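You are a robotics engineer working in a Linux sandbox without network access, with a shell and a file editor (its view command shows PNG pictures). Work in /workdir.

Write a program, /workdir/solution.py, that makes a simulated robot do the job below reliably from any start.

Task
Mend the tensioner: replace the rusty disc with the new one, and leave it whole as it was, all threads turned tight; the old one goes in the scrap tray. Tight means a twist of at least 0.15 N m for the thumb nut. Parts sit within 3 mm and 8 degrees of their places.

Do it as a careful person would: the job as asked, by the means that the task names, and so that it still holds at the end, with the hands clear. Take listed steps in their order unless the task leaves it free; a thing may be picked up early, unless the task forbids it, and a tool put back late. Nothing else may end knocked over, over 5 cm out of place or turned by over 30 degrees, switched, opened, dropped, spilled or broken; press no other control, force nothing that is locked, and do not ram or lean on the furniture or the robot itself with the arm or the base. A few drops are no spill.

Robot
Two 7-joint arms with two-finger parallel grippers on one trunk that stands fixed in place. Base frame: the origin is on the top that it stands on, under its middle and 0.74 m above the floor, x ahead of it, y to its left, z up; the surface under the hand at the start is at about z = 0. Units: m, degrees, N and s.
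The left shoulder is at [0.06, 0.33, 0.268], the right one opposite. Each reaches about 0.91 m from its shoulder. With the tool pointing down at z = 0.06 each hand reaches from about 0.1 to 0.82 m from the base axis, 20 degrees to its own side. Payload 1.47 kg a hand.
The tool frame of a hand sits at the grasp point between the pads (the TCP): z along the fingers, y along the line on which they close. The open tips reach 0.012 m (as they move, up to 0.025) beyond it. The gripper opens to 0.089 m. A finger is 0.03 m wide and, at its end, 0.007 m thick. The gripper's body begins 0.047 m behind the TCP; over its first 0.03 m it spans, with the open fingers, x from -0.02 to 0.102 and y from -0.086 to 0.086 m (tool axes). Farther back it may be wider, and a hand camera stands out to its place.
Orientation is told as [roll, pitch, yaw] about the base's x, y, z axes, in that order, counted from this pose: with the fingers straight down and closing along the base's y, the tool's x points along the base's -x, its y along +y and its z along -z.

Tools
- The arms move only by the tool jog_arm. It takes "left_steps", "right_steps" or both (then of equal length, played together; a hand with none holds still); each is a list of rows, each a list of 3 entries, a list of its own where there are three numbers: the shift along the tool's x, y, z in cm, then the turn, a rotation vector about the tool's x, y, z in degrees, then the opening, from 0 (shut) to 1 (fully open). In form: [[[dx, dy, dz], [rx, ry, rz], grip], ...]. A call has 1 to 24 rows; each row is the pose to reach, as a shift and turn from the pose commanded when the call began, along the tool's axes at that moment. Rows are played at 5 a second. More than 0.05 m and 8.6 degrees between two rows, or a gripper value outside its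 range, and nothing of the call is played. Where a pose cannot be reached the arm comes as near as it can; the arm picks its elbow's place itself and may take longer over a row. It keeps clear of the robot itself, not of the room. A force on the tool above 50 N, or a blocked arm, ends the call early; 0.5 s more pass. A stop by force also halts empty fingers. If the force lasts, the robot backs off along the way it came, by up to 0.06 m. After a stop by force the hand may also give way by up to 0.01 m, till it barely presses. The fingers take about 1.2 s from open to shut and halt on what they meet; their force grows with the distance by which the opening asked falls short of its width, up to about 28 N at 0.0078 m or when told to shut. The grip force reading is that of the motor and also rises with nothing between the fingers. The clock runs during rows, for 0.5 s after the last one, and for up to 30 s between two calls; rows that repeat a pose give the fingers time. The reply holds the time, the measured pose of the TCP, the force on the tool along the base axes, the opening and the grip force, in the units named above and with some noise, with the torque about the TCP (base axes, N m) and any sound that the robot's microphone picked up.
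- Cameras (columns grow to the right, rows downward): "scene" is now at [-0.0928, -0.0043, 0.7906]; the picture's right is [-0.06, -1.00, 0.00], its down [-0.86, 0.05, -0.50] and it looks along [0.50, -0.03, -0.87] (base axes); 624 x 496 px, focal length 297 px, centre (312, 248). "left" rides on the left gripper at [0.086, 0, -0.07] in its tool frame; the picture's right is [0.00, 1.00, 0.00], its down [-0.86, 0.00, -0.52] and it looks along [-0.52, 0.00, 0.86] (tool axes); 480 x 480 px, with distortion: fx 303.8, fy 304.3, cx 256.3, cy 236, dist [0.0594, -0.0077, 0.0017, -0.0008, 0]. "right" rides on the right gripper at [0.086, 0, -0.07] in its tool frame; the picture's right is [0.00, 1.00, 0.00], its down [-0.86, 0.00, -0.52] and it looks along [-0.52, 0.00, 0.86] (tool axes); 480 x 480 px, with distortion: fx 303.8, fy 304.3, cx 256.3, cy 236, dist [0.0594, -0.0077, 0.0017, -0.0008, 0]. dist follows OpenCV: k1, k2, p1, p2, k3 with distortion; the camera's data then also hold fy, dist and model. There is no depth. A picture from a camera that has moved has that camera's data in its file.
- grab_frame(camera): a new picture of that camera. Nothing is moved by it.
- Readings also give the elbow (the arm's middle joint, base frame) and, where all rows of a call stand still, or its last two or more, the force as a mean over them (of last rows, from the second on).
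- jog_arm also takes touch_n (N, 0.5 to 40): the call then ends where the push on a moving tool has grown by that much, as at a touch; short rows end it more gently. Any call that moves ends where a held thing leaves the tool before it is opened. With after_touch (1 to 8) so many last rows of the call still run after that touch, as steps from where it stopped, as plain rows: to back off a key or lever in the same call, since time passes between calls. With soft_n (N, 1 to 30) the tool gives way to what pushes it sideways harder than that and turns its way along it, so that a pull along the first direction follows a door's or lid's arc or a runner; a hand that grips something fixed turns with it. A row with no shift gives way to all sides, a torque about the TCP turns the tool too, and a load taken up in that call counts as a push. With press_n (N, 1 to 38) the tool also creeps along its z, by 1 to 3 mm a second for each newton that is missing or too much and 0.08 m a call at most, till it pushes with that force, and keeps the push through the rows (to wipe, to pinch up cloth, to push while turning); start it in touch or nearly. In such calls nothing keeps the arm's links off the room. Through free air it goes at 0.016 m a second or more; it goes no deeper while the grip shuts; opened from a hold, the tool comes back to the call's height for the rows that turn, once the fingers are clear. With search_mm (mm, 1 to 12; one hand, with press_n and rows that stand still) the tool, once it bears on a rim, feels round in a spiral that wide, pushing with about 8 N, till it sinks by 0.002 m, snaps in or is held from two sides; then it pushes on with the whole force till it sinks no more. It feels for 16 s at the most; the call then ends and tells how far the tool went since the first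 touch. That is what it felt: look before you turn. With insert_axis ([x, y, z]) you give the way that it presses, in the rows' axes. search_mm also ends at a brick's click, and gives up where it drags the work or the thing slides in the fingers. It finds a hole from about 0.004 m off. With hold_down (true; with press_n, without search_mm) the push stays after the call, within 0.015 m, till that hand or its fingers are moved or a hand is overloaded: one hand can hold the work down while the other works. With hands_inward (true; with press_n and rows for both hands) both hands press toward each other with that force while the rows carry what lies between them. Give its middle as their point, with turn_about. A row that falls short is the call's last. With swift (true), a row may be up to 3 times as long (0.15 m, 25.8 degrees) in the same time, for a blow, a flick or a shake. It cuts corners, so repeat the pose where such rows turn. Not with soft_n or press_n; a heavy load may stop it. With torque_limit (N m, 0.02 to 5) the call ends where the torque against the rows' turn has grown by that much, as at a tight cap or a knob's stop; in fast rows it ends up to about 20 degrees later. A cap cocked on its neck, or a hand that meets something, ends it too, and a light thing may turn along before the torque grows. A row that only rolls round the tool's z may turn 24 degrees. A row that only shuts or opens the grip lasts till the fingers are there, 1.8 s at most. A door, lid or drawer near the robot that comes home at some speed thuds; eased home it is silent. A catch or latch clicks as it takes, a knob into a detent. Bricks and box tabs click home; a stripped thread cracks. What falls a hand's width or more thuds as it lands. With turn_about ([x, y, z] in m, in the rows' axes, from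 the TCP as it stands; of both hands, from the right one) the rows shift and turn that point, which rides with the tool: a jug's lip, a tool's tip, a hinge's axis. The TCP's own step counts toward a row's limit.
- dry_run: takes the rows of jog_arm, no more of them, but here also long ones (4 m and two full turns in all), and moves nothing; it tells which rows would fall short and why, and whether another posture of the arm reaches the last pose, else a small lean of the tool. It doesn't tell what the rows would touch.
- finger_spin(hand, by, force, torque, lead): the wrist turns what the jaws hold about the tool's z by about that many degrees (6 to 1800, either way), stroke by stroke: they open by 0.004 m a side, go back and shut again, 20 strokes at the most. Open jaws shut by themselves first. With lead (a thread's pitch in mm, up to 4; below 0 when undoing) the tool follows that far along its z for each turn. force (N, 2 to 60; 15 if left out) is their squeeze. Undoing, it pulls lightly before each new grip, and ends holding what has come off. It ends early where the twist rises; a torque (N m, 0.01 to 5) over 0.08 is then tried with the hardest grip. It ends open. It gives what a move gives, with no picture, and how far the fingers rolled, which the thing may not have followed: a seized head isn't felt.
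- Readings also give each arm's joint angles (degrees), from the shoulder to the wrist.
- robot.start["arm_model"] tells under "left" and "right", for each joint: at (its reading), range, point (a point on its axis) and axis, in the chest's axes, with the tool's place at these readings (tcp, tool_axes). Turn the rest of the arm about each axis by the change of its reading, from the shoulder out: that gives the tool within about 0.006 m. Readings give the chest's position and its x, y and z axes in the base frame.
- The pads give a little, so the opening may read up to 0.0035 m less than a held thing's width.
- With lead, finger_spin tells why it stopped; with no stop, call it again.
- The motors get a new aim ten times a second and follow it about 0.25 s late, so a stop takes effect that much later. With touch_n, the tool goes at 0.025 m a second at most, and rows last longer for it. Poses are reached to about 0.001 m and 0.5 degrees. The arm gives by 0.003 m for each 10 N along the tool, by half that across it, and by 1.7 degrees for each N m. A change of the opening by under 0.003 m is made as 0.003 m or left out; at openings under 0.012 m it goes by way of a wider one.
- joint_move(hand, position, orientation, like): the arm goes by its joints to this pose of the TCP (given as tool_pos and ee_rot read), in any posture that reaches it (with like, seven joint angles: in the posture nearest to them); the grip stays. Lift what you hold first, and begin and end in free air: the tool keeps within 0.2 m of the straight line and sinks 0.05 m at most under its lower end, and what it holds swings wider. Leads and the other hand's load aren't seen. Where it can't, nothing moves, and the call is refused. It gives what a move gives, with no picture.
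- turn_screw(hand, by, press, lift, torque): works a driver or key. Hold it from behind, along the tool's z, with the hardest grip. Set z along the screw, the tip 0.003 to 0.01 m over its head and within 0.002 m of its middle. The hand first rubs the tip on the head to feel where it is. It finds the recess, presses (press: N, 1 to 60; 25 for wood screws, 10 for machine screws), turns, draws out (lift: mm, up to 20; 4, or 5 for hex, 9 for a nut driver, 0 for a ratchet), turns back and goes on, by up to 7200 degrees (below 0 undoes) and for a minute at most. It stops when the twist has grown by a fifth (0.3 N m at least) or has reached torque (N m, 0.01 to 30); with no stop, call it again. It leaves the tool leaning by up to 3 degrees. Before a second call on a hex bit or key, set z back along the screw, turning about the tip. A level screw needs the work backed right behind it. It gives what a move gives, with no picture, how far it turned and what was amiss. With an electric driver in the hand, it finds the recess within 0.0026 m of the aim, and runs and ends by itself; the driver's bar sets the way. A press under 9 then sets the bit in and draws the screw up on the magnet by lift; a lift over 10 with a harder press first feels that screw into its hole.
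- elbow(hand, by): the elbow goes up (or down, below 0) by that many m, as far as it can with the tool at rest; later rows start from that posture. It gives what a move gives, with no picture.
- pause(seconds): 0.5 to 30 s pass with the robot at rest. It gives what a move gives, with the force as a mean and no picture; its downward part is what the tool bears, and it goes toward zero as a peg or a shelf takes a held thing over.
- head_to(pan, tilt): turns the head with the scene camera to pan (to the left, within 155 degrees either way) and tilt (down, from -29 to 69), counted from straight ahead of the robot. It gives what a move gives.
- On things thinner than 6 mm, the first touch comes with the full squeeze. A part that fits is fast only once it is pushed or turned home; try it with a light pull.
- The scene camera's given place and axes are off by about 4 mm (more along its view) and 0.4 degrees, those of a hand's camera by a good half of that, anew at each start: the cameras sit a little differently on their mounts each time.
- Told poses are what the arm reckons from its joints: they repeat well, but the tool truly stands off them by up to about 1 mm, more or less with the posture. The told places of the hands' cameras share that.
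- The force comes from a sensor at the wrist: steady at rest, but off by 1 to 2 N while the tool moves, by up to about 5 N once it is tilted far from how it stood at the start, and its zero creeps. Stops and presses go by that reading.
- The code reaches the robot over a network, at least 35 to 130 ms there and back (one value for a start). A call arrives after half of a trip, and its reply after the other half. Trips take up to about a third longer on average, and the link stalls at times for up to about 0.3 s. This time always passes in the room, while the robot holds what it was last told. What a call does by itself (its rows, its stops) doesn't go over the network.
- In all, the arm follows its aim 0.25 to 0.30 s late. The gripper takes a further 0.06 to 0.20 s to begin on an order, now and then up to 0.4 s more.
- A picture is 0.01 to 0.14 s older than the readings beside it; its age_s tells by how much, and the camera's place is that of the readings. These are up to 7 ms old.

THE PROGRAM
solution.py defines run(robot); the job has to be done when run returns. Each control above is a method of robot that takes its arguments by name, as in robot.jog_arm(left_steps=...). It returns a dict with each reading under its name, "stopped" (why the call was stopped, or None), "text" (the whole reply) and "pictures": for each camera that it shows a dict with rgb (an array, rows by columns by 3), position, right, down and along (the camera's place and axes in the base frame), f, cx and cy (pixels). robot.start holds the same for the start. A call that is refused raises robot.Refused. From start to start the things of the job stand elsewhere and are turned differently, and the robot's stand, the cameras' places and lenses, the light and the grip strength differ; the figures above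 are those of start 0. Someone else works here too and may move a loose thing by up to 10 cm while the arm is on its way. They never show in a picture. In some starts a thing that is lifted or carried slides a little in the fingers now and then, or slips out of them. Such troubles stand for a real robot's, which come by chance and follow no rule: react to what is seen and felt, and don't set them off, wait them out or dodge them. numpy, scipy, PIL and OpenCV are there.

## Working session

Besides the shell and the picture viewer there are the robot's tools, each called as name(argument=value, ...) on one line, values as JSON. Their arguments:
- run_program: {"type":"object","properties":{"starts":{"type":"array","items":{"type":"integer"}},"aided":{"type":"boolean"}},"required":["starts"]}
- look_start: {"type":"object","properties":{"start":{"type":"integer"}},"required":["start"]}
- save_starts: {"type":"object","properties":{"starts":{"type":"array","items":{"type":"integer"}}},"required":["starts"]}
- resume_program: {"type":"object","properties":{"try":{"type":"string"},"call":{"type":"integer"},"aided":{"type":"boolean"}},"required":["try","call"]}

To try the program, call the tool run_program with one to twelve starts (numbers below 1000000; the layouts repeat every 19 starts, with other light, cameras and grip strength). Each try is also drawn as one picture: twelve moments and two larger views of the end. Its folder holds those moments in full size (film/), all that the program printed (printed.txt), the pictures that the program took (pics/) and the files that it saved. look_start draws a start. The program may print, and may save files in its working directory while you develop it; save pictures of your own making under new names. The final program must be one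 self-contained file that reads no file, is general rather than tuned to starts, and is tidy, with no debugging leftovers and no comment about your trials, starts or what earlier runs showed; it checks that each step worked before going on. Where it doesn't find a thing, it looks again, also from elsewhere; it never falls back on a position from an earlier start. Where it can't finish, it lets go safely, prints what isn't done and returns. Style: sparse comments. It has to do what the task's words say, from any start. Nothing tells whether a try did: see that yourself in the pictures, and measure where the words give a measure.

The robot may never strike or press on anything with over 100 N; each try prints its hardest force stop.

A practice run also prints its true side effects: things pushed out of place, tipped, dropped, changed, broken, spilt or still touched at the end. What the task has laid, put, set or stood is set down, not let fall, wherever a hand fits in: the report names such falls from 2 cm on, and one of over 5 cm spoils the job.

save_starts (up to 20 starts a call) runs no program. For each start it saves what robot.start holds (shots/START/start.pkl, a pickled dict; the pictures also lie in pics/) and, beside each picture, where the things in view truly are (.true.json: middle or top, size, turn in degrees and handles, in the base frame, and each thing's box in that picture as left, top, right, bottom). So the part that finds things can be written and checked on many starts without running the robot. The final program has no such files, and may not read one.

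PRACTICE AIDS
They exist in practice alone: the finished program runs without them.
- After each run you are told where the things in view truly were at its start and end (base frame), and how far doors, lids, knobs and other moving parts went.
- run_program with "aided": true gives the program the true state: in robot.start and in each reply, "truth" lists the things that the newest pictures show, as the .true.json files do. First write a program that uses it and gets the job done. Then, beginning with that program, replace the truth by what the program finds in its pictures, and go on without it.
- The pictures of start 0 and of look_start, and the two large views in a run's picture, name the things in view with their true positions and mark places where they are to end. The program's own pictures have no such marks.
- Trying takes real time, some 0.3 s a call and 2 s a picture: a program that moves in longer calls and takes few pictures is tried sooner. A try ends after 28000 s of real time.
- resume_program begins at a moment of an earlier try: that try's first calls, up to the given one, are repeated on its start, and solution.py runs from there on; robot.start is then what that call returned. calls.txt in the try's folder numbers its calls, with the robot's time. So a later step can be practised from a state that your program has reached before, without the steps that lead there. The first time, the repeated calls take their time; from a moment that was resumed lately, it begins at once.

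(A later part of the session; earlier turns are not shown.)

```bash
cd /workdir && cat src/c_arm.py src/b_models.py; cat dev/build.sh dev/x_old.py
```

```text
OPEN = 0.0888
DOWN = np.diag([-1.0, 1.0, -1.0])


class Trouble(Exception):
    """A step failed in a way that another go may mend."""


def attitude(yaw, lean=0.0):
    """Tool axes; a positive lean tips the hand's body away from its camera side."""
    return turned(yaw) @ Rot.from_euler('y', lean, degrees=True).as_matrix() @ DOWN


def reach(gap):
    """How far the fingertips stand beyond the TCP; they swing on links."""
    return np.sqrt(0.055 ** 2 - (gap / 2 - 0.0089) ** 2) - 0.030


def hand_points(gap):
    """Points on the hand's lower surfaces, in the tool frame."""
    tip = reach(gap)
    profile = [(0, 0), (7, 0), (0, 8), (0, 16), (10, 6), (13, 12), (16, 20), (20, 28), (30, 40)]
    profile = [(gap / 2 + y * MM, tip - z * MM) for y, z in profile] + [(gap / 2 + 0.04, -0.035), (0.075, -0.047)]
    points = [(x, s * y, z) for y, z in profile for s in (-1, 1) for x in np.linspace(-0.015, 0.015, 5)]
    points += [(x, y, np.interp(x, (0.03, 0.06, 0.102), (-0.047, -0.055, -0.072)))
               for x in np.linspace(-0.02, 0.102, 12) for y in np.linspace(-0.045, 0.045, 9)]
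    points += [(0.055 * np.cos(a), 0.055 * np.sin(a), z) for a in np.radians(range(0, 360, 15))
               for z in (-0.085, -0.13, -0.18)]
    return np.array(points)


class Arm:
    """One arm; pos, rot and gap are what it was last told."""

    def __init__(self, robot, side):
        self.robot, self.side, self.reply = robot, side, robot.start
        self.model = robot.start['arm_model'][side]
        self.chest = np.array(robot.start['chest position'])
        self.shoulder = (self.chest + self.model['point'][0])[:2]
        self.pos, self.rot = self.measured()
        self.gap, self.width, self.adrift = OPEN, None, False

    def read(self, name):
        return np.array(self.reply[f'{self.side}_{name}'])

    def measured(self):
        return self.read('tool_pos'), Rot.from_euler('xyz', self.read('ee_rot'), degrees=True).as_matrix() @ DOWN

    def bearing(self, xy):
        """Direction from the shoulder; the wrist turns from about 5 to 355 degrees beyond it."""
        d = np.asarray(xy)[:2] - self.shoulder
        return np.degrees(np.arctan2(d[1], d[0]))

    @property
    def yaw(self):
        low = self.bearing(self.pos)
        return (np.degrees(np.arctan2(-self.rot[0, 1], self.rot[1, 1])) - low) % 360 + low

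    @property
    def lean(self):
        return np.degrees(np.arctan2(self.rot[2, 0], -self.rot[2, 2]))

    def within_turn(self, yaw, xy):
        low = self.bearing(xy)
        return low + np.clip((yaw - low) % 360, 10, 348)

    def forward(self, joints):
        """The tool's place and axes at these joint angles."""
        rot, shift = np.eye(3), np.zeros(3)
        for point, axis, zero, angle in zip(self.model['point'], self.model['axis'], self.model['at'], joints):
            turn = Rot.from_rotvec(unit(np.array(axis)) * np.radians(angle - zero)).as_matrix()
            rot, shift = rot @ turn, rot @ (point - turn @ point) + shift
        return rot @ self.model['tcp'] + shift + self.chest, rot @ np.array(self.model['tool_axes']).T

    def joints_for(self, pos, yaw, lean=0.0):
        """Joint angles with the elbow upright, or None where there are none."""
        def misfit(joints):
            p, r = self.forward(joints)
            return np.r_[(p - pos) * 10, Rot.from_matrix(r.T @ attitude(yaw, lean)).as_rotvec(), joints[2] * 0.001]

        limits, low = np.array(self.model['range']).T + [[6], [-6]], self.bearing(pos)
        seed = [-low, -15, 0, 130, 0, 60, np.clip(yaw - low - 179, -165, 165)]
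        result = least_squares(misfit, seed, bounds=limits, max_nfev=40)
        return result.x if np.abs(result.fun).max() < 0.015 else None

    def swing(self, joints):
        pos, rot = self.forward(joints)
        angles = Rot.from_matrix(rot @ DOWN).as_euler('xyz', degrees=True)
        self.reply = self.robot.joint_move(hand=self.side, position=pos.tolist(), orientation=angles.tolist(),
                                           like=[float(q) for q in joints])
        self.pos, self.rot = self.measured() if self.reply['stopped'] else (pos, rot)
        if self.reply['stopped']:
            raise Trouble(self.reply['stopped'])

    def send(self, rows, pos, rot, **options):
        """Play rows that end at pos and rot; returns why they stopped short, if they did."""
        self.reply = self.robot.jog_arm(**{f'{self.side}_steps': rows}, **options)
        stopped, text = self.reply['stopped'], self.reply['text']
        if 'out of reach' in text and not stopped:
            self.pos, self.rot = self.measured()
            raise Trouble('the arm cannot reach there')
        if stopped and "on the row's line" in text:
            way = unit(pos - self.pos)
            self.pos = self.pos + way * (way @ (self.measured()[0] - self.pos))
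        else:
            self.pos, self.rot = self.measured() if stopped or 'press_n' in options else (pos, rot)
        if self.width and self.read('finger_gap') < self.width - 4 * MM:
            self.width = None
            raise Trouble('the part slipped from the fingers')
        return stopped

    def rows(self, way):
        rows, last = [], np.zeros(3)
        for pos, rot in way:
            turn = Rot.from_matrix(self.rot.T @ rot).as_rotvec(degrees=True)
            last = min(turn, turn - 360 * unit(turn), key=lambda v: np.linalg.norm(v - last))
            rows.append([(self.rot.T @ (pos - self.pos) * 100).tolist(), last.tolist(), self.gap / OPEN])
        return rows

    def reaches(self, pos, yaw, lean):
        """Whether a dry run gets there, coming upright from above."""
        stops = [np.r_[self.pos, self.yaw, self.lean], np.r_[self.pos[:2], 0.16, self.yaw, 0],
                 np.r_[pos[:2], 0.16, yaw, 0], np.r_[pos + 0.04 * UP, yaw, lean], np.r_[pos, yaw, lean]]
        way = [(s[:3], attitude(*s[3:])) for a, b in zip(stops, stops[1:]) for s in np.linspace(a, b, 5)[1:]]
        try:
            return 'would fall short' not in self.robot.dry_run(**{f'{self.side}_steps': self.rows(way)})['text']
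        except self.robot.Refused:
            return False

    def play(self, way, **options):
        for i in range(0, len(way), 20):
            stopped = self.send(self.rows(way[i:i + 20]), *way[i:i + 20][-1], **options)
            if stopped:
                return stopped
        return None

    def line(self, pos, yaw=None, lean=None, step=0.03, point=np.zeros(3)):
        """Poses that take a point of the tool frame straight to pos."""
        start = np.r_[self.pos + self.rot @ point, self.yaw, self.lean]
        change = np.r_[pos, start[3] if yaw is None else yaw, start[4] if lean is None else lean] - start
        n = int(max(np.linalg.norm(change[:3]) / step, np.linalg.norm(change[3:]) / 7)) + 1
        states = [start + change * (i + 1) / n for i in range(n)]
        return [(s[:3] - attitude(*s[3:]) @ point, attitude(*s[3:])) for s in states]

    def move(self, *target, **how):
        self.follow(self.line(*target, **how))

    def follow(self, way):
        stopped = self.play(way + way[-1:])
        if stopped:
            raise Trouble(stopped)
        pos, rot = self.measured()
        if np.linalg.norm(pos - self.pos) > 5 * MM or Rot.from_matrix(rot.T @ self.rot).magnitude() > 0.1:
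            self.pos, self.rot = pos, rot
            raise Trouble('the arm fell short')
        if self.adrift and not self.width:
            self.pos, self.adrift = pos, False
            self.follow(way[-1:])

    def feel(self, pos, force=2.0, step=3 * MM, point=np.zeros(3)):
        """Go to pos slowly; returns whether something was touched on the way."""
        return bool(self.play(self.line(pos, step=step, point=point), touch_n=force))

    def roll(self, angle, advance=0.0, rate=24, **options):
        """Turn about the tool's z, clockwise seen from behind, and follow along it."""
        n = int(np.ceil(abs(angle) / rate))
        rows = [[[0, 0, advance * 100 * (i + 1) / n], [0, 0, angle * (i + 1) / n], self.gap / OPEN] for i in range(n)]
        return self.send(rows, self.pos + self.rot[:, 2] * advance, self.rot @ turned(angle), **options)

    def turn_to(self, yaw):
        if abs(yaw - self.yaw) > 0.5 and self.roll(self.yaw - yaw):
            raise Trouble(self.reply['stopped'])

    def press(self, force, **options):
        """Push along the tool; if no stop ends it, the commanded pose is unknown till the hand is free again."""
        rows = self.rows([(self.pos, self.rot)] * 4)
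        self.adrift = not self.send(rows, self.pos, self.rot, press_n=force, **options)

    def fingers(self, gap):
        self.width, self.gap = None, min(gap, OPEN)
        self.play([(self.pos, self.rot)])

    def grip(self, width):
        self.fingers(max(width - 0.0105, 0.0))
        if abs(self.read('finger_gap') - width + 0.5 * MM) > 2.5 * MM:
            raise Trouble('the fingers did not close on the part')
        self.width = float(self.read('finger_gap'))
def green(r, b, light):
    return (r < -0.11) & (r > -0.7) & (b < -0.06) & (light < 1.3)


def blue(r, b, light):
    return (b > 0.35) & (r < -0.1)


def red(r, b, light):
    return (r > 0.55) & (b > -0.3)


def rust(r, b, light):
    return (r > 0.3) & (b < -0.2)


def brass(r, b, light):
    return (r - b > 0.65) & (r > -0.05)


def black(r, b, light):
    return (light < 0.42) & (np.abs(r) < 0.5) & (np.abs(r - b) < 0.65) & ~green(r, b, light)


def steel(r, b, light):
    return (np.abs(r) < 0.2) & (b < 0.2) & (b > -0.4) & (light > 0.35)


def wire(r, b, light):
    return (np.abs(r) < 0.4) & (b > -0.3) & (b < 0.55)


def pointing(tilt, azimuth):
    return turned(azimuth) @ Rot.from_euler('y', tilt, degrees=True).apply(UP)


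def tilt_of(axis):
    return np.degrees(np.arccos(np.clip(axis[2], -1, 1)))


class Part:
    """A round part, in mm: seat is its foot's height on the post, tips the fingertips' over its foot.

    patch is where its colour shows; above and held are its outlines when upright, as in arcs().
    top and bottom are the lines that show from either side, dome the height of a rounded underside.
    """

    def __init__(self, name, radius, height, seat, tips, paint, patch, above, held=None, top=(), bottom=None, dome=0):
        self.name, self.paint, self.patch = name, paint, patch
        self.radius, self.height, self.seat, self.tips = radius * MM, height * MM, seat * MM, tips * MM
        self.above, self.held = above, held or above
        self.top, self.bottom, self.dome = list(top), list(bottom or top), dome
        self.even = not (bottom or dome)

    def score(self, shot, foot, axis=UP, spec=None, blur=0.6):
        edges = shot.support(*arcs(spec or self.above, foot, axis, shot.eye), blur).mean(-1)
        paint = self.paint(*shot.colour(arcs(self.patch, foot, axis, shot.eye)[0])).mean(-1)
        return edges - np.maximum(0.7 - paint, 0)

    def locate(self, shot, near, half, axis=UP, spec=None):
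        """Its foot, at near's height and within half of it, and how well it matches there."""
        foot = np.array(near, float)
        for half, step, blur in ((half, 1.2 * MM, 1.2), (1.5 * MM, 0.3 * MM, 0.6)):
            feet = grid(foot, half, step, foot[2])
            foot = feet[np.argmax(self.score(shot, feet, axis, spec, blur))]
        xy = fit(lambda x: [(shot, *arcs(spec or self.above, at(x, foot[2]), axis, shot.eye))],
                 foot[:2], [MM, MM], (1.5, 1.2))
        return at(xy, foot[2]), float(self.score(shot, foot, axis, spec))

    def depth(self, axis):
        """How far its lowest point lies under its middle."""
        return self.height / 2 * abs(axis[2]) + self.radius * np.hypot(*axis[:2])

    def contour(self, shot, middle, axis, view):
        """Outline points, their tangents and points within; view is the cosine between axis and eye."""
        r, h = self.radius / MM - 0.2, self.height / MM
        low, high, lines, axis = (self.dome, h, self.top, axis) if view > 0 else (0, h - self.dome, self.bottom, -axis)
        foot = middle - axis * self.height / 2
        lines = [line for line in lines if abs(view) > 0.35 or line[1] < h]
        inset = 1.2 if self is SPRING else 0.25
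        rims, along = arcs([(r, high - inset, 88, 180), (r, low + inset, 0, 88)] + lines, foot, axis, shot.eye)
        within = arcs([(0.75 * r, h, 0, 180), (r, (low + high) / 2, 0, 50)], foot, axis, shot.eye)[0]
        if self is SPRING:
            return rims, along, within
        levels = np.linspace(low, high, int((high - low) * np.sqrt(1 - view ** 2) / 1.8) + 3)[1:-1]
        flanks = arcs([(r, z, 80, 96) for z in levels], foot, axis, shot.eye)[0]
        return np.concatenate([rims, flanks], -2), np.concatenate([along, flanks * 0 + axis], -2), within

    def match(self, shots, middle, axis, blur=0.6):
        """How well it fits the pictures, of which the worst may be blocked."""
        scores = []
        for shot in shots:
            view = axis @ unit(shot.eye - middle.reshape(-1, 3).mean(0))
            points, tangents, within = self.contour(shot, middle, axis, view)
            paint = self.paint(*shot.colour(within)).mean(-1)
            edges = shot.support(points, tangents, blur, self is SPRING)
            edges = np.tanh(2 * edges) if self is SPRING else edges
            scores.append(edges.mean(-1) - np.maximum(0.6 - paint, 0))
        return np.average(np.sort(scores, 0), 0, [0.3] + [1] * (len(shots) - 1))

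    def refine(self, shots, middle, axis):
        """Fit its middle and axis, which is taken as upright or level where it nearly is."""
        views = [axis @ unit(shot.eye - middle) for shot in shots]
        sway = (0.15, 0.15)
        for _ in range(2):
            side = unit(np.cross(UP, axis + (1e-6, 0, 0)))
            ways = np.array([np.cross(side, axis), side])
            x = fit(lambda x: [(shot, *self.contour(shot, x[:3], unit(axis + x[3:] @ ways), view)[:2])
                               for shot, view in zip(shots, views)], [*middle, 0, 0], [2 * MM] * 3 + list(sway),
                    (3, 2, 1.5, 1.2))
            middle, axis = x[:3], unit(axis + x[3:] @ ways)
            rest = round(tilt_of(axis) / 90) * 90
            if abs(tilt_of(axis) - rest) > (12 if rest == 90 else 8):
                return self.match(shots, middle, axis) - 0.03, middle, axis
            axis = pointing(rest, np.degrees(np.arctan2(axis[1], axis[0])))
            sway = (1e-6, 0.1 if rest == 90 else 1e-6)
        return self.match(shots, middle, axis), middle, axis

    def pose(self, shots, near, floor):
        """The match, middle and axis of the part, lying in any way near a place."""
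        found = []
        for tilt, count in ((0, 1), (22, 6), (45, 12), (68, 16), (90, 36), (112, 16), (135, 12), (158, 6), (180, 1)):
            for azimuth in np.arange(count) * 360 / count:
                axis = pointing(tilt, azimuth)
                if self.even and (tilt > 90 or tilt == 90 and azimuth >= 180):
                    continue
                middles = np.vstack([grid(near, 0.021, 2 * MM, self.depth(axis) + z) for z in (0, 6 * MM, 12 * MM)])
                middles[:, 2] += floor(middles)
                scores = self.match(shots, middles, axis, 1.5) + 0.08 * (tilt % 90 == 0)
                found.append((scores.max(), middles[np.argmax(scores)], axis))
        found.sort(key=lambda f: -f[0])
        if self is SPRING:
            _, middle, axis = found[0]
            middles = grid(middle, 1.8 * MM, 0.6 * MM, middle[2])
            axes = [turned(yaw) @ axis for yaw in (0, -8, -4, 4, 8)]
            scores = np.array([self.match(shots, middles, a, 1.5) for a in axes])
            i, j = np.unravel_index(np.argmax(scores), scores.shape)
            return scores.max(), middles[j], axes[i]
        match, middle, axis = max((self.refine(shots, middle, sign * axis) for _, middle, axis in found[:6]
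                                   for sign in ((1,) if self.even else (1, -1))), key=lambda f: f[0])
        if self is RING:
            axis = axis if digits(shots, middle, axis) > digits(shots, middle, -axis) else -axis
        elif self.dome and abs(axis[2]) > 0.7:
            axis = axis * np.sign(axis[2])
            axis = -axis if self is NEW and bulges(shots, middle, axis, floor(middle)) else axis
        return match, middle, axis


def digits(shots, middle, axis):
    """The share of white print on the ring's face that axis points out of."""
    shares = []
    for shot in shots:
        if axis @ unit(shot.eye - middle) > 0.25:
            light = shot.colour(arcs([(r, 4.5, 0, 180) for r in (12, 13, 14)], middle, axis, shot.eye)[0])[2]
            shares.append((light > 1.5 * np.median(light) + 0.1).mean())
    return np.median(shares) if shares else 0.06


def dial(shot, foot):
    """The ring's print, unrolled by whole degrees."""
    a, r = np.meshgrid(np.radians(np.arange(360)), np.arange(11.5, 16.1, 0.4) * MM)
    light = shot.colour(foot + np.stack([r * np.cos(a), r * np.sin(a), 0 * r + RING.height], -1))[2]
    return light - gaussian_filter(light, (2, 4), mode=('nearest', 'wrap'))


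def dial_turn(shot, foot, wanted):
    """The turn that brings the ring's numbers back to where they were."""
    spectra = [np.fft.rfft(dial(shot, place)).conj() for place in grid(foot, 0.6 * MM, 0.2 * MM, foot[2])]
    return int(np.argmax(np.fft.irfft((spectra * np.fft.rfft(wanted)).sum(1)).max(0)))


def bulges(shots, middle, axis, floor):
    """Whether a disc shows its domed side, where the hole stands proud of the rim."""
    _, _, rim, hole = fit(lambda x: [(shot, *arcs([(16, x[2], 110, 180), (3.3, x[3], 0, 180)],
                                                  at(x, middle[2]), axis, shot.eye)) for shot in shots],
                          [*middle[:2], 2, 2.5], [2 * MM, 2 * MM, 2, 2], (3, 2, 1.5, 1.2))
    return hole - rim + max(5 - rim - (middle[2] - floor) / MM, 0) > 1.3


DISC_FACE, DISC_HOLE = [(10, 5, 0, 150)], [(3.3, 5, 0, 180)]
LOWER = Part('lower disc', 16, 5, 45, 0, steel, [(10, 4, 0, 150)], [(16, 3, 85, 165), (16, 0.4, 0, 85)])
OLD = Part('rusty disc', 16, 5, 50, -4, rust, DISC_FACE, [(16, 5, 70, 180), (16, 2.3, 0, 70)] + DISC_HOLE,
           top=DISC_HOLE, dome=2)
NEW = Part('new disc', 16, 5, 50, -4, steel, DISC_FACE, [(16, 5, 0, 180)] + DISC_HOLE, top=DISC_HOLE, dome=2)
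CUP = Part('spring cup', 12.5, 9, 55, 2.5, brass, [(12.5, 4.5, 0, 70)],
           above=[(12.4, 0.3, 0, 85), (12.4, 8.8, 80, 125), (10.3, 9, 0, 90)],
           held=[(12.4, 0.3, 0, 65), (10.3, 9, 0, 80), (12.4, 8.8, 0, 120)],
           top=[(10.3, 9, 0, 120)], bottom=[(3.3, 9, 0, 180)])
SPRING = Part('spring', 8.5, 20, 58, 8, wire, [(8.5, 12, 0, 60), (8.5, 16, 0, 60)],
              above=[(8.3, 19.3, 70, 180), (6.2, 19.5, 0, 180), (8.3, 1, 0, 50)],
              top=[(8.3, z, 0, 72) for z in (4.5, 8, 11.5, 15, 18.5)])
RING = Part('number ring', 17.5, 9, 78, 2.5, black, [(17.5, 4.5, 0, 70)],
            above=[(17.2, 8.8, 85, 180), (17.3, 0.4, 0, 85)],
            held=[(17.2, 8.8, 125, 180), (17.3, 0.4, 0, 60)])
NUT = Part('thumb nut', 12, 12, 87, 2.5, steel, [(7.5, 12, 0, 180)],
           above=[(11.6, 12, 0, 180), (3.25, 12, 0, 180), (12, 0.7, 0, 80)],
           held=[(11.6, 12, 0, 60), (11.6, 12, 120, 180), (3.25, 12, 0, 180), (12, 0.7, 0, 55)],
           top=[(11.6, 12, 0, 88), (3.25, 12, 0, 180)])
MENDED = [NEW, CUP, SPRING, RING, NUT]
POST_TOP = 96 * MM
PITCH = 1 * MM


def find_post(shot, near, half):
    """The post's place from the fixed lower disc's near edge, which stands out against the block."""
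    xy, edge = np.array(near[:2], float), [(15.7, 45.8, 0, 80)]
    for half, step in ((half, MM), (1.2 * MM, 0.3 * MM)):
        feet = grid(xy, half, step, 0)
        outer, inner = (green(*shot.colour(arcs([(r, 45.3, 0, 80)], feet, UP, shot.eye)[0])).mean(-1)
                        for r in (17.5, 15.0))
        score = (shot.support(*arcs(edge, feet, UP, shot.eye)).mean(-1) + outer - inner) / 2
        xy = feet[np.argmax(score), :2]
    return fit(lambda x: [(shot, *arcs(edge, at(x, 0), UP, shot.eye))], xy, [MM, MM], (1.2, 1.0)), score.max()


def spring_in_cup(shot, foot):
    coils = arcs([(8.3, 15, 0, 60), (8.3, 19, 0, 60)], foot, UP, shot.eye)[0]
    return brass(*shot.colour(coils)).mean() < 0.2


def bare_table(shot, points):
    smooth = np.log(cv2.GaussianBlur(shot.rgb, (0, 0), 1.3) + 10)
    slope = np.sqrt(sum(cv2.Sobel(smooth, cv2.CV_32F, *d, scale=1 / 8) ** 2 for d in ((1, 0), (0, 1))).mean(2))
    uv = shot.project(points)
    r, g, b = np.moveaxis(sample(smooth, uv), -1, 0)
    light = np.exp(g) / (shot.level + 6)
    return (sample(slope, uv) < 0.035) & (np.abs(r - g) < 0.1) & (np.abs(b - g) < 0.1) & (light > 0.5)


class Slab:
    """A coloured box on the table; sizes in mm."""

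    def __init__(self, name, length, width, height, paint):
        self.name, self.paint = name, paint
        self.half, self.height = np.array([length, width]) * MM / 2, height * MM
        self.xy, self.yaw = None, 0.0

    def outside(self, points):
        """Distance from its edge, negative within."""
        local = (np.asarray(points)[..., :2] - self.xy) @ turned(self.yaw)[:2, :2]
        return (np.abs(local) - self.half).max(-1)

    def candidates(self, shot, near, half, count=1):
        """The best matches of its top face as (score, xy, yaw)."""
        step, reach = 2 * MM, 40
        points = grid(near, half + reach * step, step, self.height * 0.8)
        n = int(round(np.sqrt(len(points))))
        mask = (self.paint(*shot.colour(points)) & shot.sees(points)).reshape(n, n).astype(np.float32)
        offsets = grid((0, 0), reach * step, step, 0)
        best, yaws = np.zeros((n, n), np.float32), np.zeros((n, n))
        for yaw in range(0, 180, 4):
            out = (np.abs(offsets @ turned(yaw))[:, :2] - self.half).max(1).reshape(2 * reach + 1, -1)
            inside, border = (out < 0) & (out > -0.012), (out > 0.002) & (out < 0.014)
            score = cv2.filter2D(mask, -1, inside / inside.sum() - border / border.sum())
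            yaws[score > best] = yaw
            best = np.maximum(best, score)
        found, best = [], best.ravel()
        for _ in range(count):
            i = np.argmax(best)
            found.append((float(best[i]), points[i, :2], yaws.flat[i]))
            best[np.linalg.norm(points - points[i], axis=1) < 0.05] = 0
        return found

    def place(self, xy, yaw):
        self.xy, self.yaw = np.array(xy[:2], float), self.yaw + (yaw - self.yaw + 90) % 180 - 90
#!/bin/bash
# usage: build.sh [final|dev] [experiment file]
cd /workdir
python3 - "$@" <<'P'
import sys,glob
parts=[open(f).read().rstrip('\n')+'\n' for f in sorted(glob.glob('src/[a-z]_*.py'))]
s='\n\n'.join(parts)
if len(sys.argv)<2 or sys.argv[1]!='final':
    if len(sys.argv)>2: s+='\n\n'+open(sys.argv[2]).read()
    s+=open('dev/wrap.py').read()
compile(s,'solution.py','exec')
open('solution.py','w').write(s); print(len(s.split('\n')),'lines')
P
def experiment(robot):
    rng = np.random.default_rng(int(abs(robot.start['left_tool_pos'][0]) * 1e4))
    find, done = Job.find_tray, []
    def nfind(job):
        arm = job.arm
        if job.held is OLD and not done:
            done.append(1)
            off = rng.uniform(-0.035, 0.035, 2)
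            yaw = arm.bearing(job.table.tray.xy) + 90
            job.travel(at(job.table.tray.xy + off, 0.135), yaw)
            lean = rng.choice([0, 45, 60]); arm.move(arm.pos, yaw, lean)
            print('DROP', _f(off), lean)
            w, g = arm.width, arm.gap
            arm.fingers(w + 0.006); arm.fingers(g); arm.width = w
            arm.play([(arm.pos, arm.rot)])
        return find(job)
    Job.find_tray = nfind
    job = Job(robot)
    step = job.step
    job.step = lambda: job.scrapped or step()
    job.work(); job.withdraw()
```

```bash
cd /workdir && sed -n 305,345p src/f_job.py; cat src/a_vision.py; cat dev/wrap.py; cat dev/tr.sh; ls; ls runs 2>/dev/null | tail
```

```text
        z, shot = self.on_post(part)
        self.last_seen[part] = self.post
        if z is not None:
            foot = at(self.post, z if z > part.seat + 2.5 * MM else part.seat)
            if part is RING and self.dial is None:
                self.dial = dial(shot, part.locate(shot, foot, 1.5 * MM)[0])
            if part is NUT:
                self.tight = False
                self.unscrew(foot)
            else:
                self.take(part, foot, max(foot[2] + part.tips, OLD.seat + MM))
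                if arm.feel(at(self.post, max(POST_TOP, z) + 0.008), force=6, step=5 * MM, point=self.grasp):
                    raise Trouble(f'the {part.name} does not lift')
        del stack[stack.index(part):]
        self.askew = False
        if z is None:
            raise Trouble(f'the {part.name} is not on the post')

    def lower(self, end):
        """Lower the TCP towards end till what it holds meets the table."""
        arm = self.arm
        touched = arm.feel(end + 7 * MM * UP, step=5 * MM) or arm.feel(end - 5 * MM * UP, step=1.2 * MM)
        if not touched and not arm.feel(end - 0.02 * UP, step=1.2 * MM):
            raise Trouble('the table is not where it should be')

    def set_down(self, spot):
        arm, part = self.arm, self.held
        self.lower(spot - arm.rot @ self.grasp)
        self.release()
        self.last_seen[part] = spot
        arm.move(at(arm.pos, spot[2] + 0.06))
        if self.upright:
            self.table.loose[part] = (spot + UP * part.height / 2, UP)
        return self.upright and self.refind(part, self.look(), 0.012)

    def park(self):
        part, table, taken = self.held, self.table, []
        hand = hand_points(2 * part.radius + 0.014) @ attitude(WORK_YAW).T + UP * (MM + reach(2 * part.radius))
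        for spot in table.spots(0.046, self.arm.shoulder):
            if table.room(spot + hand, 0.012) > -MM and all(np.linalg.norm(spot - other) > 0.04 for other in taken):
                self.travel(at(spot, 0.05) - attitude(WORK_YAW) @ self.grasp, WORK_YAW, floor=0.035)
from collections import namedtuple

import numpy as np
import cv2
from scipy.ndimage import gaussian_filter
from scipy.optimize import least_squares
from scipy.spatial.transform import Rotation as Rot

MM = 0.001
UP = np.array([0.0, 0.0, 1.0])


def unit(v):
    return v / np.maximum(np.linalg.norm(v, axis=-1, keepdims=True), 1e-12)


def at(xy, z):
    return np.array([xy[0], xy[1], z], float)


def turned(yaw):
    return Rot.from_euler('z', yaw, degrees=True).as_matrix()


def sample(image, uv):
    """Bilinear samples at pixel places of any leading shape; zero outside."""
    flat = uv.reshape(-1, 2).astype(np.float32)
    n = len(flat)
    flat = np.concatenate([flat, np.zeros((-n % 256, 2), np.float32)]).reshape(-1, 256, 2)
    out = cv2.remap(image, flat, None, cv2.INTER_LINEAR)
    return out.reshape((-1,) + image.shape[2:])[:n].reshape(uv.shape[:-1] + image.shape[2:])


class Shot:
    """A picture with its camera, corrected by the measured error of the mount."""

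    def __init__(self, pic, mount, white=1.0, gap=0.0888):
        self.pic, self.gap = pic, gap
        self.rgb = (pic['rgb'] / white).astype(np.float32)
        self.level = np.median(self.rgb[:270]) + 4
        self.tone = np.sqrt(self.rgb + 4) * 16
        self.tensors = {}
        self.mount(mount)

    def mount(self, error):
        axes = np.array([self.pic['right'], self.pic['down'], self.pic['along']], float)
        self.eye = np.array(self.pic['position'], float) + error[:3] @ axes
        self.axes = Rot.from_rotvec(error[3:]).as_matrix() @ axes

    def project(self, points):
        p = self.pic
        c = (points - self.eye) @ self.axes.T
        depth = np.maximum(c[..., 2], 1e-3)
        x, y = np.clip(c[..., 0] / depth, -1.5, 1.5), np.clip(c[..., 1] / depth, -1.5, 1.5)
        k1, k2, p1, p2, k3 = p.get('dist', np.zeros(5))
        r = x * x + y * y
        g = 1 + r * (k1 + r * (k2 + r * k3))
        u = x * g + 2 * p1 * x * y + p2 * (r + 2 * x * x)
        v = y * g + 2 * p2 * x * y + p1 * (r + 2 * y * y)
        return np.stack([p['f'] * u + p['cx'], p.get('fy', p['f']) * v + p['cy']], -1)

    def sees(self, points):
        """Whether points lie in the picture and clear of the fingers."""
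        u, v = np.moveaxis(self.project(points), -1, 0)
        rows, cols = self.rgb.shape[:2]
        clear = (v < self.pic['cy'] + 40) | (np.abs(u - self.pic['cx']) < 1200 * self.gap - 10)
        return (u > 3) & (u < cols - 4) & (v > 3) & (v < rows - 4) & clear

    def colour(self, points):
        """Log of red over green, log of blue over green, and brightness against the table."""
        r, g, b = np.moveaxis(sample(self.rgb, self.project(points)) + 4, -1, 0)
        return np.log(r / g), np.log(b / g), (r + g + b) / 3 / self.level

    def trace(self, points, tangents):
        uv = self.project(points)
        t = unit(self.project(points + 1e-4 * tangents) - uv)
        return uv, np.stack([t[..., 1], -t[..., 0]], -1)

    def tensor(self, blur, stripes):
        """Edge direction as a doubled angle, near unit length wherever an edge is clear."""
        if (blur, stripes) not in self.tensors:
            image = cv2.GaussianBlur(self.tone, (0, 0), 0.8)
            if stripes:
                image = 2 * (image - cv2.GaussianBlur(image, (0, 0), 2.0))
            gx, gy = (cv2.Sobel(image, cv2.CV_32F, *d, scale=1 / 8) for d in ((1, 0), (0, 1)))
            t = np.dstack([(gx * gx - gy * gy).sum(2), (2 * gx * gy).sum(2), (gx * gx + gy * gy).sum(2)])
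            t = cv2.GaussianBlur(t, (0, 0), blur)
            self.tensors[blur, stripes] = t[..., :2] / (t[..., 2:] + 4 * np.median(t[..., 2]) + 12)
        return self.tensors[blur, stripes]

    def support(self, points, tangents, blur=0.6, stripes=False):
        """How well each outline point lies on an edge that runs its way: -1 to 1."""
        uv, n = self.trace(points, tangents)
        t = sample(self.tensor(blur, stripes), uv)
        return t[..., 0] * (n[..., 0] ** 2 - n[..., 1] ** 2) + t[..., 1] * 2 * n[..., 0] * n[..., 1]

    def snap(self, points, tangents, span):
        """The edge next to each outline point: place, normal and weight."""
        uv, n = self.trace(points, tangents)
        s = np.arange(-span - 1, span + 1.01, 0.25)
        side = np.stack([-n[:, 1], n[:, 0]], -1)
        line = uv[:, None] + s[None, :, None] * n[:, None]
        profile = sum(sample(self.rgb, line + k * side[:, None]) for k in (-1, 0, 1)) / 3
        profile = cv2.GaussianBlur(profile, (0, 0), sigmaX=2, sigmaY=0.01)
        slope = np.linalg.norm(profile[:, 2:] - profile[:, :-2], axis=2) * 2
        s = s[1:-1]
        peak = np.zeros_like(slope)
        peak[:, 1:-1] = slope[:, 1:-1] * (slope[:, 1:-1] >= np.maximum(slope[:, :-2], slope[:, 2:]))
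        peak *= np.abs(s) <= span
        k = np.clip(np.argmax(np.sqrt(peak) * np.exp(-0.5 * (s / span) ** 2), 1), 1, len(s) - 2)
        i = np.arange(len(k))
        a, b, c = slope[i, k - 1], slope[i, k], slope[i, k + 1]
        shift = s[k] + 0.125 * np.clip((a - c) / np.minimum(a - 2 * b + c, -1e-6), -1, 1)
        inside = (uv > 6).all(1) & (uv < np.array(self.rgb.shape[1::-1]) - 6).all(1)
        return uv + shift[:, None] * n, n, inside * peak[i, k] ** 2 / (peak[i, k] ** 2 + 80)


def arcs(spec, foot, axis, eye):
    """Points and tangents on circles round an axis.

    Each row of spec is radius and height in mm, and the range of angles on both sides of the
    direction towards the eye.
    """
    r, h, phi = [], [], []
    for radius, height, start, end in spec:
        n = (end - start) // (8 if radius > 6 else 15)
        a = np.radians(start + (np.arange(n) + 0.5) * (end - start) / n)
        phi += [a, -a]
        r += [np.full(2 * n, radius * MM)]
        h += [np.full(2 * n, height * MM)]
    r, h, phi = (np.concatenate(v)[:, None] for v in (r, h, phi))
    foot, axis = np.asarray(foot, float)[..., None, :], np.asarray(axis, float)[..., None, :]
    side = unit(np.cross(axis, eye - foot))
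    near = np.cross(side, axis)
    points = foot + h * axis + r * (np.cos(phi) * near + np.sin(phi) * side)
    return points, np.cos(phi) * side - np.sin(phi) * near


def fit(outlines, guess, spread, spans=(2.5, 1.5, 1.2)):
    """Fit parameters so that outlines(parameters), a list of (shot, points, tangents), lie on edges."""
    guess, spread = np.array(guess, float), np.array(spread, float)
    x, eye = np.zeros(len(guess)), np.eye(len(guess))

    def pixels(x):
        return np.concatenate([shot.project(p) for shot, p, _ in outlines(guess + x * spread)])

    for span in spans:
        edges = [shot.snap(p, t, span) for shot, p, t in outlines(guess + x * spread)]
        uv, n, weight = (np.concatenate(v) for v in zip(*edges))
        now = pixels(x)
        off = ((now - uv) * n).sum(1)
        slopes = np.stack([((pixels(x + 0.01 * e) - now) * n).sum(1) * 100 for e in eye], 1)
        step = np.zeros(len(x))
        for scale in (span, span / 2, 0.5, 0.4, 0.4, 0.4):
            w = weight / (0.16 + (0.4 * (off + slopes @ step) / scale) ** 2)
            step = -np.linalg.solve(slopes.T @ (slopes * w[:, None]) + eye, slopes.T @ (w * off) + x)
        x += step
    return guess + x * spread


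def grid(centre, half, step, z):
    d = np.arange(-half, half + step / 2, step)
    x, y = np.meshgrid(centre[0] + d, centre[1] + d)
    return np.stack([x.ravel(), y.ravel(), np.full(x.size, z)], -1)


import inspect as _inspect, pickle as _pickle, traceback as _tb, os as _os
_run = run
_LOG, _OUT = [], []
def _f(v):
    if isinstance(v, (tuple, list)): return '(' + ', '.join(_f(a) for a in v) + ')'
    if isinstance(v, np.ndarray): return str(np.round(v * (1000 if np.abs(v).max() < 0.9 else 1), 1))
    if isinstance(v, (float, np.floating)): return '%.4g' % v
    if isinstance(v, (Part, Slab)): return v.name
    if isinstance(v, (Shot, dict)): return '.'
    return str(v)
def _say(*a): _OUT.append(' '.join(str(x) for x in a))
def _spy(owner, name, args=True):
    f = getattr(owner, name, None) if not isinstance(owner, dict) else owner.get(name)
    if f is None: return
    def g(*a, **k):
        r = f(*a, **k)
        _say('      =', name, _f([x for x in a if isinstance(x, (Part, Slab))]), _f(r))
        return r
    if isinstance(owner, dict): owner[name] = g
    else: setattr(owner, name, g)
class _Robot:
    def __init__(s, r): s._r, s.start, s.Refused, s.n, s.last, s.T = r, r.start, r.Refused, 0, r.start, {}
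    def __getattr__(s, name):
        def call(**k):
            where = [f.function for f in _inspect.stack(0)[1:] if f.function not in ('g', '_nsend', '_nclose', '_run_code', '_run_module_as_main', 'move', 'send', 'play', 'follow', 'run', 'work', 'step', '<module>')][:3]
            arm = _JOB[0].arm if _JOB else None
            r = getattr(s._r, name)(**k); s.n += 1
            if s.n > 750: raise SystemExit('too long')
            if name == 'dry_run':
                _say('%3d dry' % s.n, 'SHORT' if 'would fall short' in r['text'] else 'ok', r['text'][:150].replace('\n', ' '))
            elif name == 'grab_frame':
                t = r.get('truth'); t = t.get('things') if isinstance(t, dict) else t
                j = _JOB[0]; ch = []
                for x in t or []:
                    if 'centre' not in x: continue
                    o = s.T.get(x['name']); s.T[x['name']] = x
                    if o and (np.abs(np.subtract(o['centre'], x['centre'])).max() > 0.0011 or abs(o['tilt'] - x['tilt']) > 1):
                        ch.append('%s %s y%d t%d' % (x['name'], np.round(np.array(x['centre']) * 1000).astype(int), x['yaw'], x['tilt']))
                _LOG.append(dict(n=s.n, where=where, cam=k['camera'], truth=t, read={a: b for a, b in s.last.items() if a not in ('pictures', 'truth', 'arm_model')},
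                                 mount=j.mount.copy(), white=j.white, post=None if j.post is None else j.post.copy(), held=j.held and j.held.name, grasp=j.grasp.copy(),
                                 stack=[p.name for p in j.table.stack]))
                _say('%3d PIC' % s.n, '<'.join(where[1:]), '; '.join(ch))
            else:
                s.last = r; h = 'right' if 'right_steps' in k or k.get('hand') == 'right' else 'left'
                extra = [l for l in r['text'].split('\n') if not l.startswith(('stops so far', 'left_', 'right_', 'clock', 'chest', 'head pan', 'left joints', 'right joints'))]
                _say('%3d %5.1f' % (s.n, r['clock']), '<'.join(where), _f(np.array(r[h + '_tool_pos'])), r[h + '_ee_rot'], 'F', r[h + '_force'], 'T', r[h + '_torque'][2], 'g', r[h + '_finger_gap'],
                     'q3 %d q7 %d' % (r[h + '_joint angles'][2], r[h + '_joint angles'][6]), ' | '.join(e.replace('the force on the tool changed by as much as was asked', 'touch').replace('the commanded pose is now the measured one','=meas').replace("the commanded pose now lies on the row's line, as far along as the tool got",'=line').replace(' (left hand)','').replace('it sank and bears again, or is held from two sides','sank').replace('the left tool went since the first touch','went') for e in extra))
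            return r
        return call
_JOB = []
_init = Job.__init__
def _newinit(self, robot):
    _init(self, robot); _JOB.append(self)
Job.__init__ = _newinit
_print = print
def print(*a):
    _say('!!!', *a); _print('[%d]' % _ROB[0].n, *a)
_tinit = Trouble.__init__
def _newt(self, *a):
    _tinit(self, *a); print('T:', type(self).__name__, *a)
Trouble.__init__ = _newt
_ROB = []
_send = Arm.send
def _nsend(self, rows, pos, rot, **o):
    r = _send(self, rows, pos, rot, **o)
    if not r and not o.get('press_n'): _OUT[-1] += ' e' + _f(self.measured()[0] - self.pos)
    return r
Arm.send = _nsend
for _n in ('on_post', 'in_hand', 'turning_place', 'twist'): _spy(Job, _n)
_spy(Part, 'pose'); _spy(Table, 'suspects'); _spy(globals(), 'dial_turn'); _spy(globals(), 'spring_in_cup')
_close = Job.close_on
def _nclose(s, p, t, w):
    _say('      = close_on', p.name, _f(t), 'yaw %d lean %d w %d' % (s.arm.yaw, s.arm.lean, w * 1000)); return _close(s, p, t, w)
Job.close_on = _nclose
_spy(Part, 'locate'); _spy(globals(), 'find_post')
def run(robot):
    _ROB.append(_Robot(robot))
    try:
        (globals().get('experiment') or _run)(_ROB[0])
    except BaseException:
        _print(_tb.format_exc()[-900:])
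    j = _JOB[0]
    _say('mount', j.mount * 1000, 'wall', j.table.wall)
    _print('END', _ROB[0].last['clock'], [p.name for p in j.table.stack[1:]] == [p.name for p in MENDED], 'tight', j.tight, 'scrapped', j.scrapped)
    open('trace.txt', 'w').write('\n'.join(_OUT) + '\n'); _pickle.dump(_LOG, open('log.pkl', 'wb'))
#!/bin/bash
f=/workdir/runs/$1_start$2/trace.txt
if [ -n "$3" ]; then awk -v a=$3 -v b=$4 '$1+0>0{n=$1+0} n>=a&&n<=b' $f | cut -c1-200; else awk '$1+0>0{n=$1+0} /DROP|!!! T/&&!/slipped/||/= pose|= turning|= dial/||(/= close_on/&&!/lean -?0 /){print n, $0} /PIC/&&/ t([1-9][0-9])/{sub(/PIC [a-z_<]* /,""); print}' $f | sed 's/  */ /g; s/!!! //; s/ = / /' | cut -c1-130; fi
__pycache__
dev
pics
runs
shots
solution.py
src
start0
v
030_start12
030_start15
030_start16
030_start7
031_start0
031_start15
031_start17
031_start18
031_start3
031_start9
```

```bash
cd /workdir && for s in 18 9; do echo == $s; grep -n "PIC.*worn\|!!!\|close_on" runs/031_start$s/trace.txt | cut -c1-170 | tail -25; done; ls runs/031_start18; cat runs/031_start18/printed.txt | tail -12
```

```text
== 18
118: 87 160.5 fingers<grip<close_on [216.  118.8 104.8] [-0.1, -0.1, 20.1] F [0.2, -0.4, 0.7] T -0.01 g 0.0352 q3 31 q7 -124  e[-0.2  0.1 -0. ]
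135:      = close_on spring cup [216.4 118.7  82.4] yaw 19 lean 0 w 25
136:101 186.1 feel<close_on<take [216.5 118.6  84.7] [0.3, 0.1, 19.8] F [-0.2, 0.4, 0.1] T 0.01 g 0.0388 q3 7 q7 -110  e[ 0.1 -0.1 -0.1]
137:102 187.3 feel<close_on<take [216.6 118.7  82.7] [0.2, 0.0, 19.8] F [-0.1, 0.3, 0.1] T 0.0 g 0.0388 q3 7 q7 -110  e[ 0.2 -0.   0.3]
138:103 188.8 fingers<grip<close_on [216.5 118.8  82.6] [0.3, 0.0, 19.8] F [-0.2, 0.5, 0.0] T 0.01 g 0.0248 q3 7 q7 -110  e[0.1 0.1 0.2]
153:      = close_on rusty disc [216.4 118.6  75.5] yaw 19 lean 0 w 32
154:115 210.1 feel<close_on<take [216.4 119.   77.7] [0.0, -0.1, 19.9] F [-0.4, 0.3, 0.2] T 0.01 g 0.0464 q3 8 q7 -110  e[-0.   0.4 -0.2]
155:116 211.4 feel<close_on<take [216.5 118.8  75.1] [0.0, -0.1, 19.9] F [-0.6, 0.8, 0.0] T 0.01 g 0.0464 q3 8 q7 -110  e[ 0.1  0.2 -0.4]
156:117 212.8 fingers<grip<close_on [216.5 118.8  75.2] [0.0, -0.1, 19.9] F [-0.2, 0.5, 0.2] T 0.01 g 0.032 q3 8 q7 -110  e[ 0.1  0.2 -0.3]
160:!!! DROP [-16.5  -5.9] 60
164:!!! T: Trouble the part slipped from the fingers
251:      = close_on rusty disc [297.3 -54.8  29.6] yaw 0 lean 0 w 32
252:188 380.9 feel<close_on<rehandle [297.  -55.2  41.4] [-0.1, -0.2, 0.2] F [-0.1, 0.7, 1.6] T 0.0 g 0.044 q3 1 q7 -120 stopped in row 9: touch; =line
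253:!!! T: Trouble the fingers met something beside the rusty disc
274:      = close_on rusty disc [297.7 -55.3  29.5] yaw 40 lean 0 w 32
275:208 429.5 feel<close_on<rehandle [298.1 -55.4  41.7] [-0.2, 0.1, 40.2] F [-0.5, 0.9, 2.2] T 0.0 g 0.0436 q3 -8 q7 -84 stopped in row 9: touch; =line
276:!!! T: Trouble the fingers met something beside the rusty disc
297:      = close_on rusty disc [297.7 -55.3  29.5] yaw 79 lean 0 w 32
298:228 477.6 feel<close_on<rehandle [297.5 -55.2  30.4] [-0.2, 0.0, 80.1] F [-0.4, 0.6, 0.6] T 0.0 g 0.0436 q3 -18 q7 -49  e[-0.2  0.1 -0.5]
299:229 478.9 feel<close_on<rehandle [297.4 -55.2  28.1] [-0.2, 0.0, 80.1] F [-0.4, 0.3, 0.7] T 0.0 g 0.0436 q3 -18 q7 -49  e[-0.3  0.1 -0.4]
300:230 480.3 fingers<grip<close_on [297.2 -55.6  28.7] [-0.1, 0.0, 80.1] F [-0.6, 0.1, 3.0] T 0.02 g 0.0312 q3 -18 q7 -49  e[-0.5 -0.3  0.2]
336:      = close_on rusty disc [402.  136.5  24.8] yaw 80 lean 0 w 32
337:263 550.1 feel<close_on<take [402.6 136.4  26.1] [0.0, -0.2, 80.1] F [0.0, 0.4, 0.8] T 0.0 g 0.0464 q3 -38 q7 -82  e[ 0.6 -0.1 -0.1]
338:264 551.3 feel<close_on<take [402.1 136.4  23.7] [-0.1, -0.2, 80.1] F [0.0, 0.5, 0.6] T 0.0 g 0.0464 q3 -38 q7 -83  e[ 0.1 -0.1 -0.1]
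339:265 552.8 fingers<grip<close_on [402.1 136.4  24.9] [0.0, -0.1, 80.1] F [-0.9, 0.6, 3.8] T -0.01 g 0.032 q3 -38 q7 -83  e[ 0.1 -0.1  1.1]
== 9
152:!!! DROP [32.3 16.4] 60
156:!!! T: Trouble the part slipped from the fingers
229:      = close_on rusty disc [ 278.  -141.2   28.8] yaw 89 lean 0 w 32
230:166 309.2 feel<close_on<take [ 278.1 -141.2   31.2] [0.1, 0.0, 90.0] F [0.0, 0.4, 0.3] T 0.01 g 0.0461 q3 -11 q7 -31  e[ 0.1 -0.  -0. ]
231:167 310.4 feel<close_on<take [ 278.  -140.8   28.7] [0.1, 0.0, 90.0] F [-0.1, 0.0, 0.1] T 0.0 g 0.0461 q3 -11 q7 -31  e[ 0.   0.4 -0.1]
232:168 316.0 fingers<grip<close_on [ 278.  -140.8   28.8] [0.0, 0.0, 90.0] F [0.3, -0.2, 0.7] T -0.03 g 0.0339 q3 -11 q7 -31  e[ 0.   0.4 -0. ]
238:!!! T: Trouble the part slipped from the fingers
276:      = close_on rusty disc [ 293.6 -138.6   29.9] yaw 0 lean 0 w 32
277:207 406.3 feel<close_on<rehandle [ 293.3 -138.6   32.6] [0.0, 0.0, 0.1] F [0.4, 0.5, 0.2] T 0.0 g 0.0435 q3 1 q7 -115  e[-0.3  0.   0.3]
278:208 407.5 feel<close_on<rehandle [ 293.1 -138.3   30.2] [0.0, -0.1, 0.1] F [0.4, 0.1, 0.4] T 0.01 g 0.0435 q3 1 q7 -115  e[-0.5  0.3  0.3]
279:209 409.4 fingers<grip<close_on [ 294.1 -140.6   33. ] [-0.1, -0.1, 0.1] F [0.6, 0.2, 5.2] T 0.01 g 0.0212 q3 1 q7 -115  e[ 0.5 -2.   3.1]
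280:!!! T: Trouble the fingers did not close on the part
302:      = close_on rusty disc [ 304.2 -139.    33.9] yaw 20 lean 33 w 32
303:230 461.3 feel<close_on<rehandle [ 304.3 -139.3   35.8] [0.2, 33.1, 20.1] F [0.3, 0.6, 0.2] T 0.04 g 0.0441 q3 6 q7 -130  e[ 0.1 -0.3 -0. ]
304:231 462.5 feel<close_on<rehandle [ 304.4 -139.2   33.7] [0.2, 33.1, 20.1] F [0.5, 0.6, 0.1] T 0.04 g 0.0441 q3 6 q7 -131  e[ 0.2 -0.2  0.3]
305:232 463.9 fingers<grip<close_on [ 306.  -140.4   36.7] [-0.2, 32.9, 20.0] F [1.7, 0.2, 4.1] T 0.04 g 0.0215 q3 6 q7 -131  e[ 1.8 -1.4  3.3]
306:!!! T: Trouble the fingers did not close on the part
329:      = close_on rusty disc [ 305.3 -137.7   32.4] yaw 39 lean 43 w 32
330:254 515.9 feel<close_on<rehandle [ 305.5 -137.6   33.7] [-0.2, 44.0, 39.6] F [0.5, 0.7, 0.1] T 0.03 g 0.0441 q3 10 q7 -133  e[ 0.2  0.1 -0.1]
331:255 517.1 feel<close_on<rehandle [ 305.5 -137.5   31.7] [-0.2, 44.0, 39.6] F [0.4, 0.7, 0.0] T 0.03 g 0.0441 q3 10 q7 -133  e[0.2 0.2 0.3]
332:256 518.5 fingers<grip<close_on [ 305.5 -137.6   32.4] [-0.1, 44.0, 40.1] F [-0.2, 0.9, 2.4] T 0.03 g 0.0307 q3 10 q7 -133  e[0.2 0.1 1. ]
367:      = close_on rusty disc [ 419.1 -246.2   24.8] yaw 40 lean 0 w 32
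368:288 586.9 feel<close_on<take [ 419.1 -246.1   26. ] [-0.2, 0.0, 40.1] F [0.2, 0.6, 0.2] T 0.01 g 0.0467 q3 -4 q7 -84  e[ 0.   0.1 -0.2]
369:289 588.1 feel<close_on<take [ 419.  -246.1   23.8] [-0.2, 0.0, 40.1] F [0.6, 0.5, 0.1] T 0.01 g 0.0467 q3 -4 q7 -84  e[-0.1  0.1 -0. ]
370:290 589.5 fingers<grip<close_on [ 419.2 -246.3   25.1] [-0.2, 0.0, 40.1] F [-0.2, 1.1, 3.1] T 0.01 g 0.0319 q3 -4 q7 -84  e[ 0.1 -0.1  1.3]
calls.txt
film
film.png
log.pkl
pics
printed.txt
solution.py
trace.txt
[120] DROP [-16.5  -5.9] 60
[123] T: Trouble the part slipped from the fingers
[188] T: Trouble the fingers met something beside the rusty disc
[208] T: Trouble the fingers met something beside the rusty disc
END 583.6 False tight False scrapped True
```

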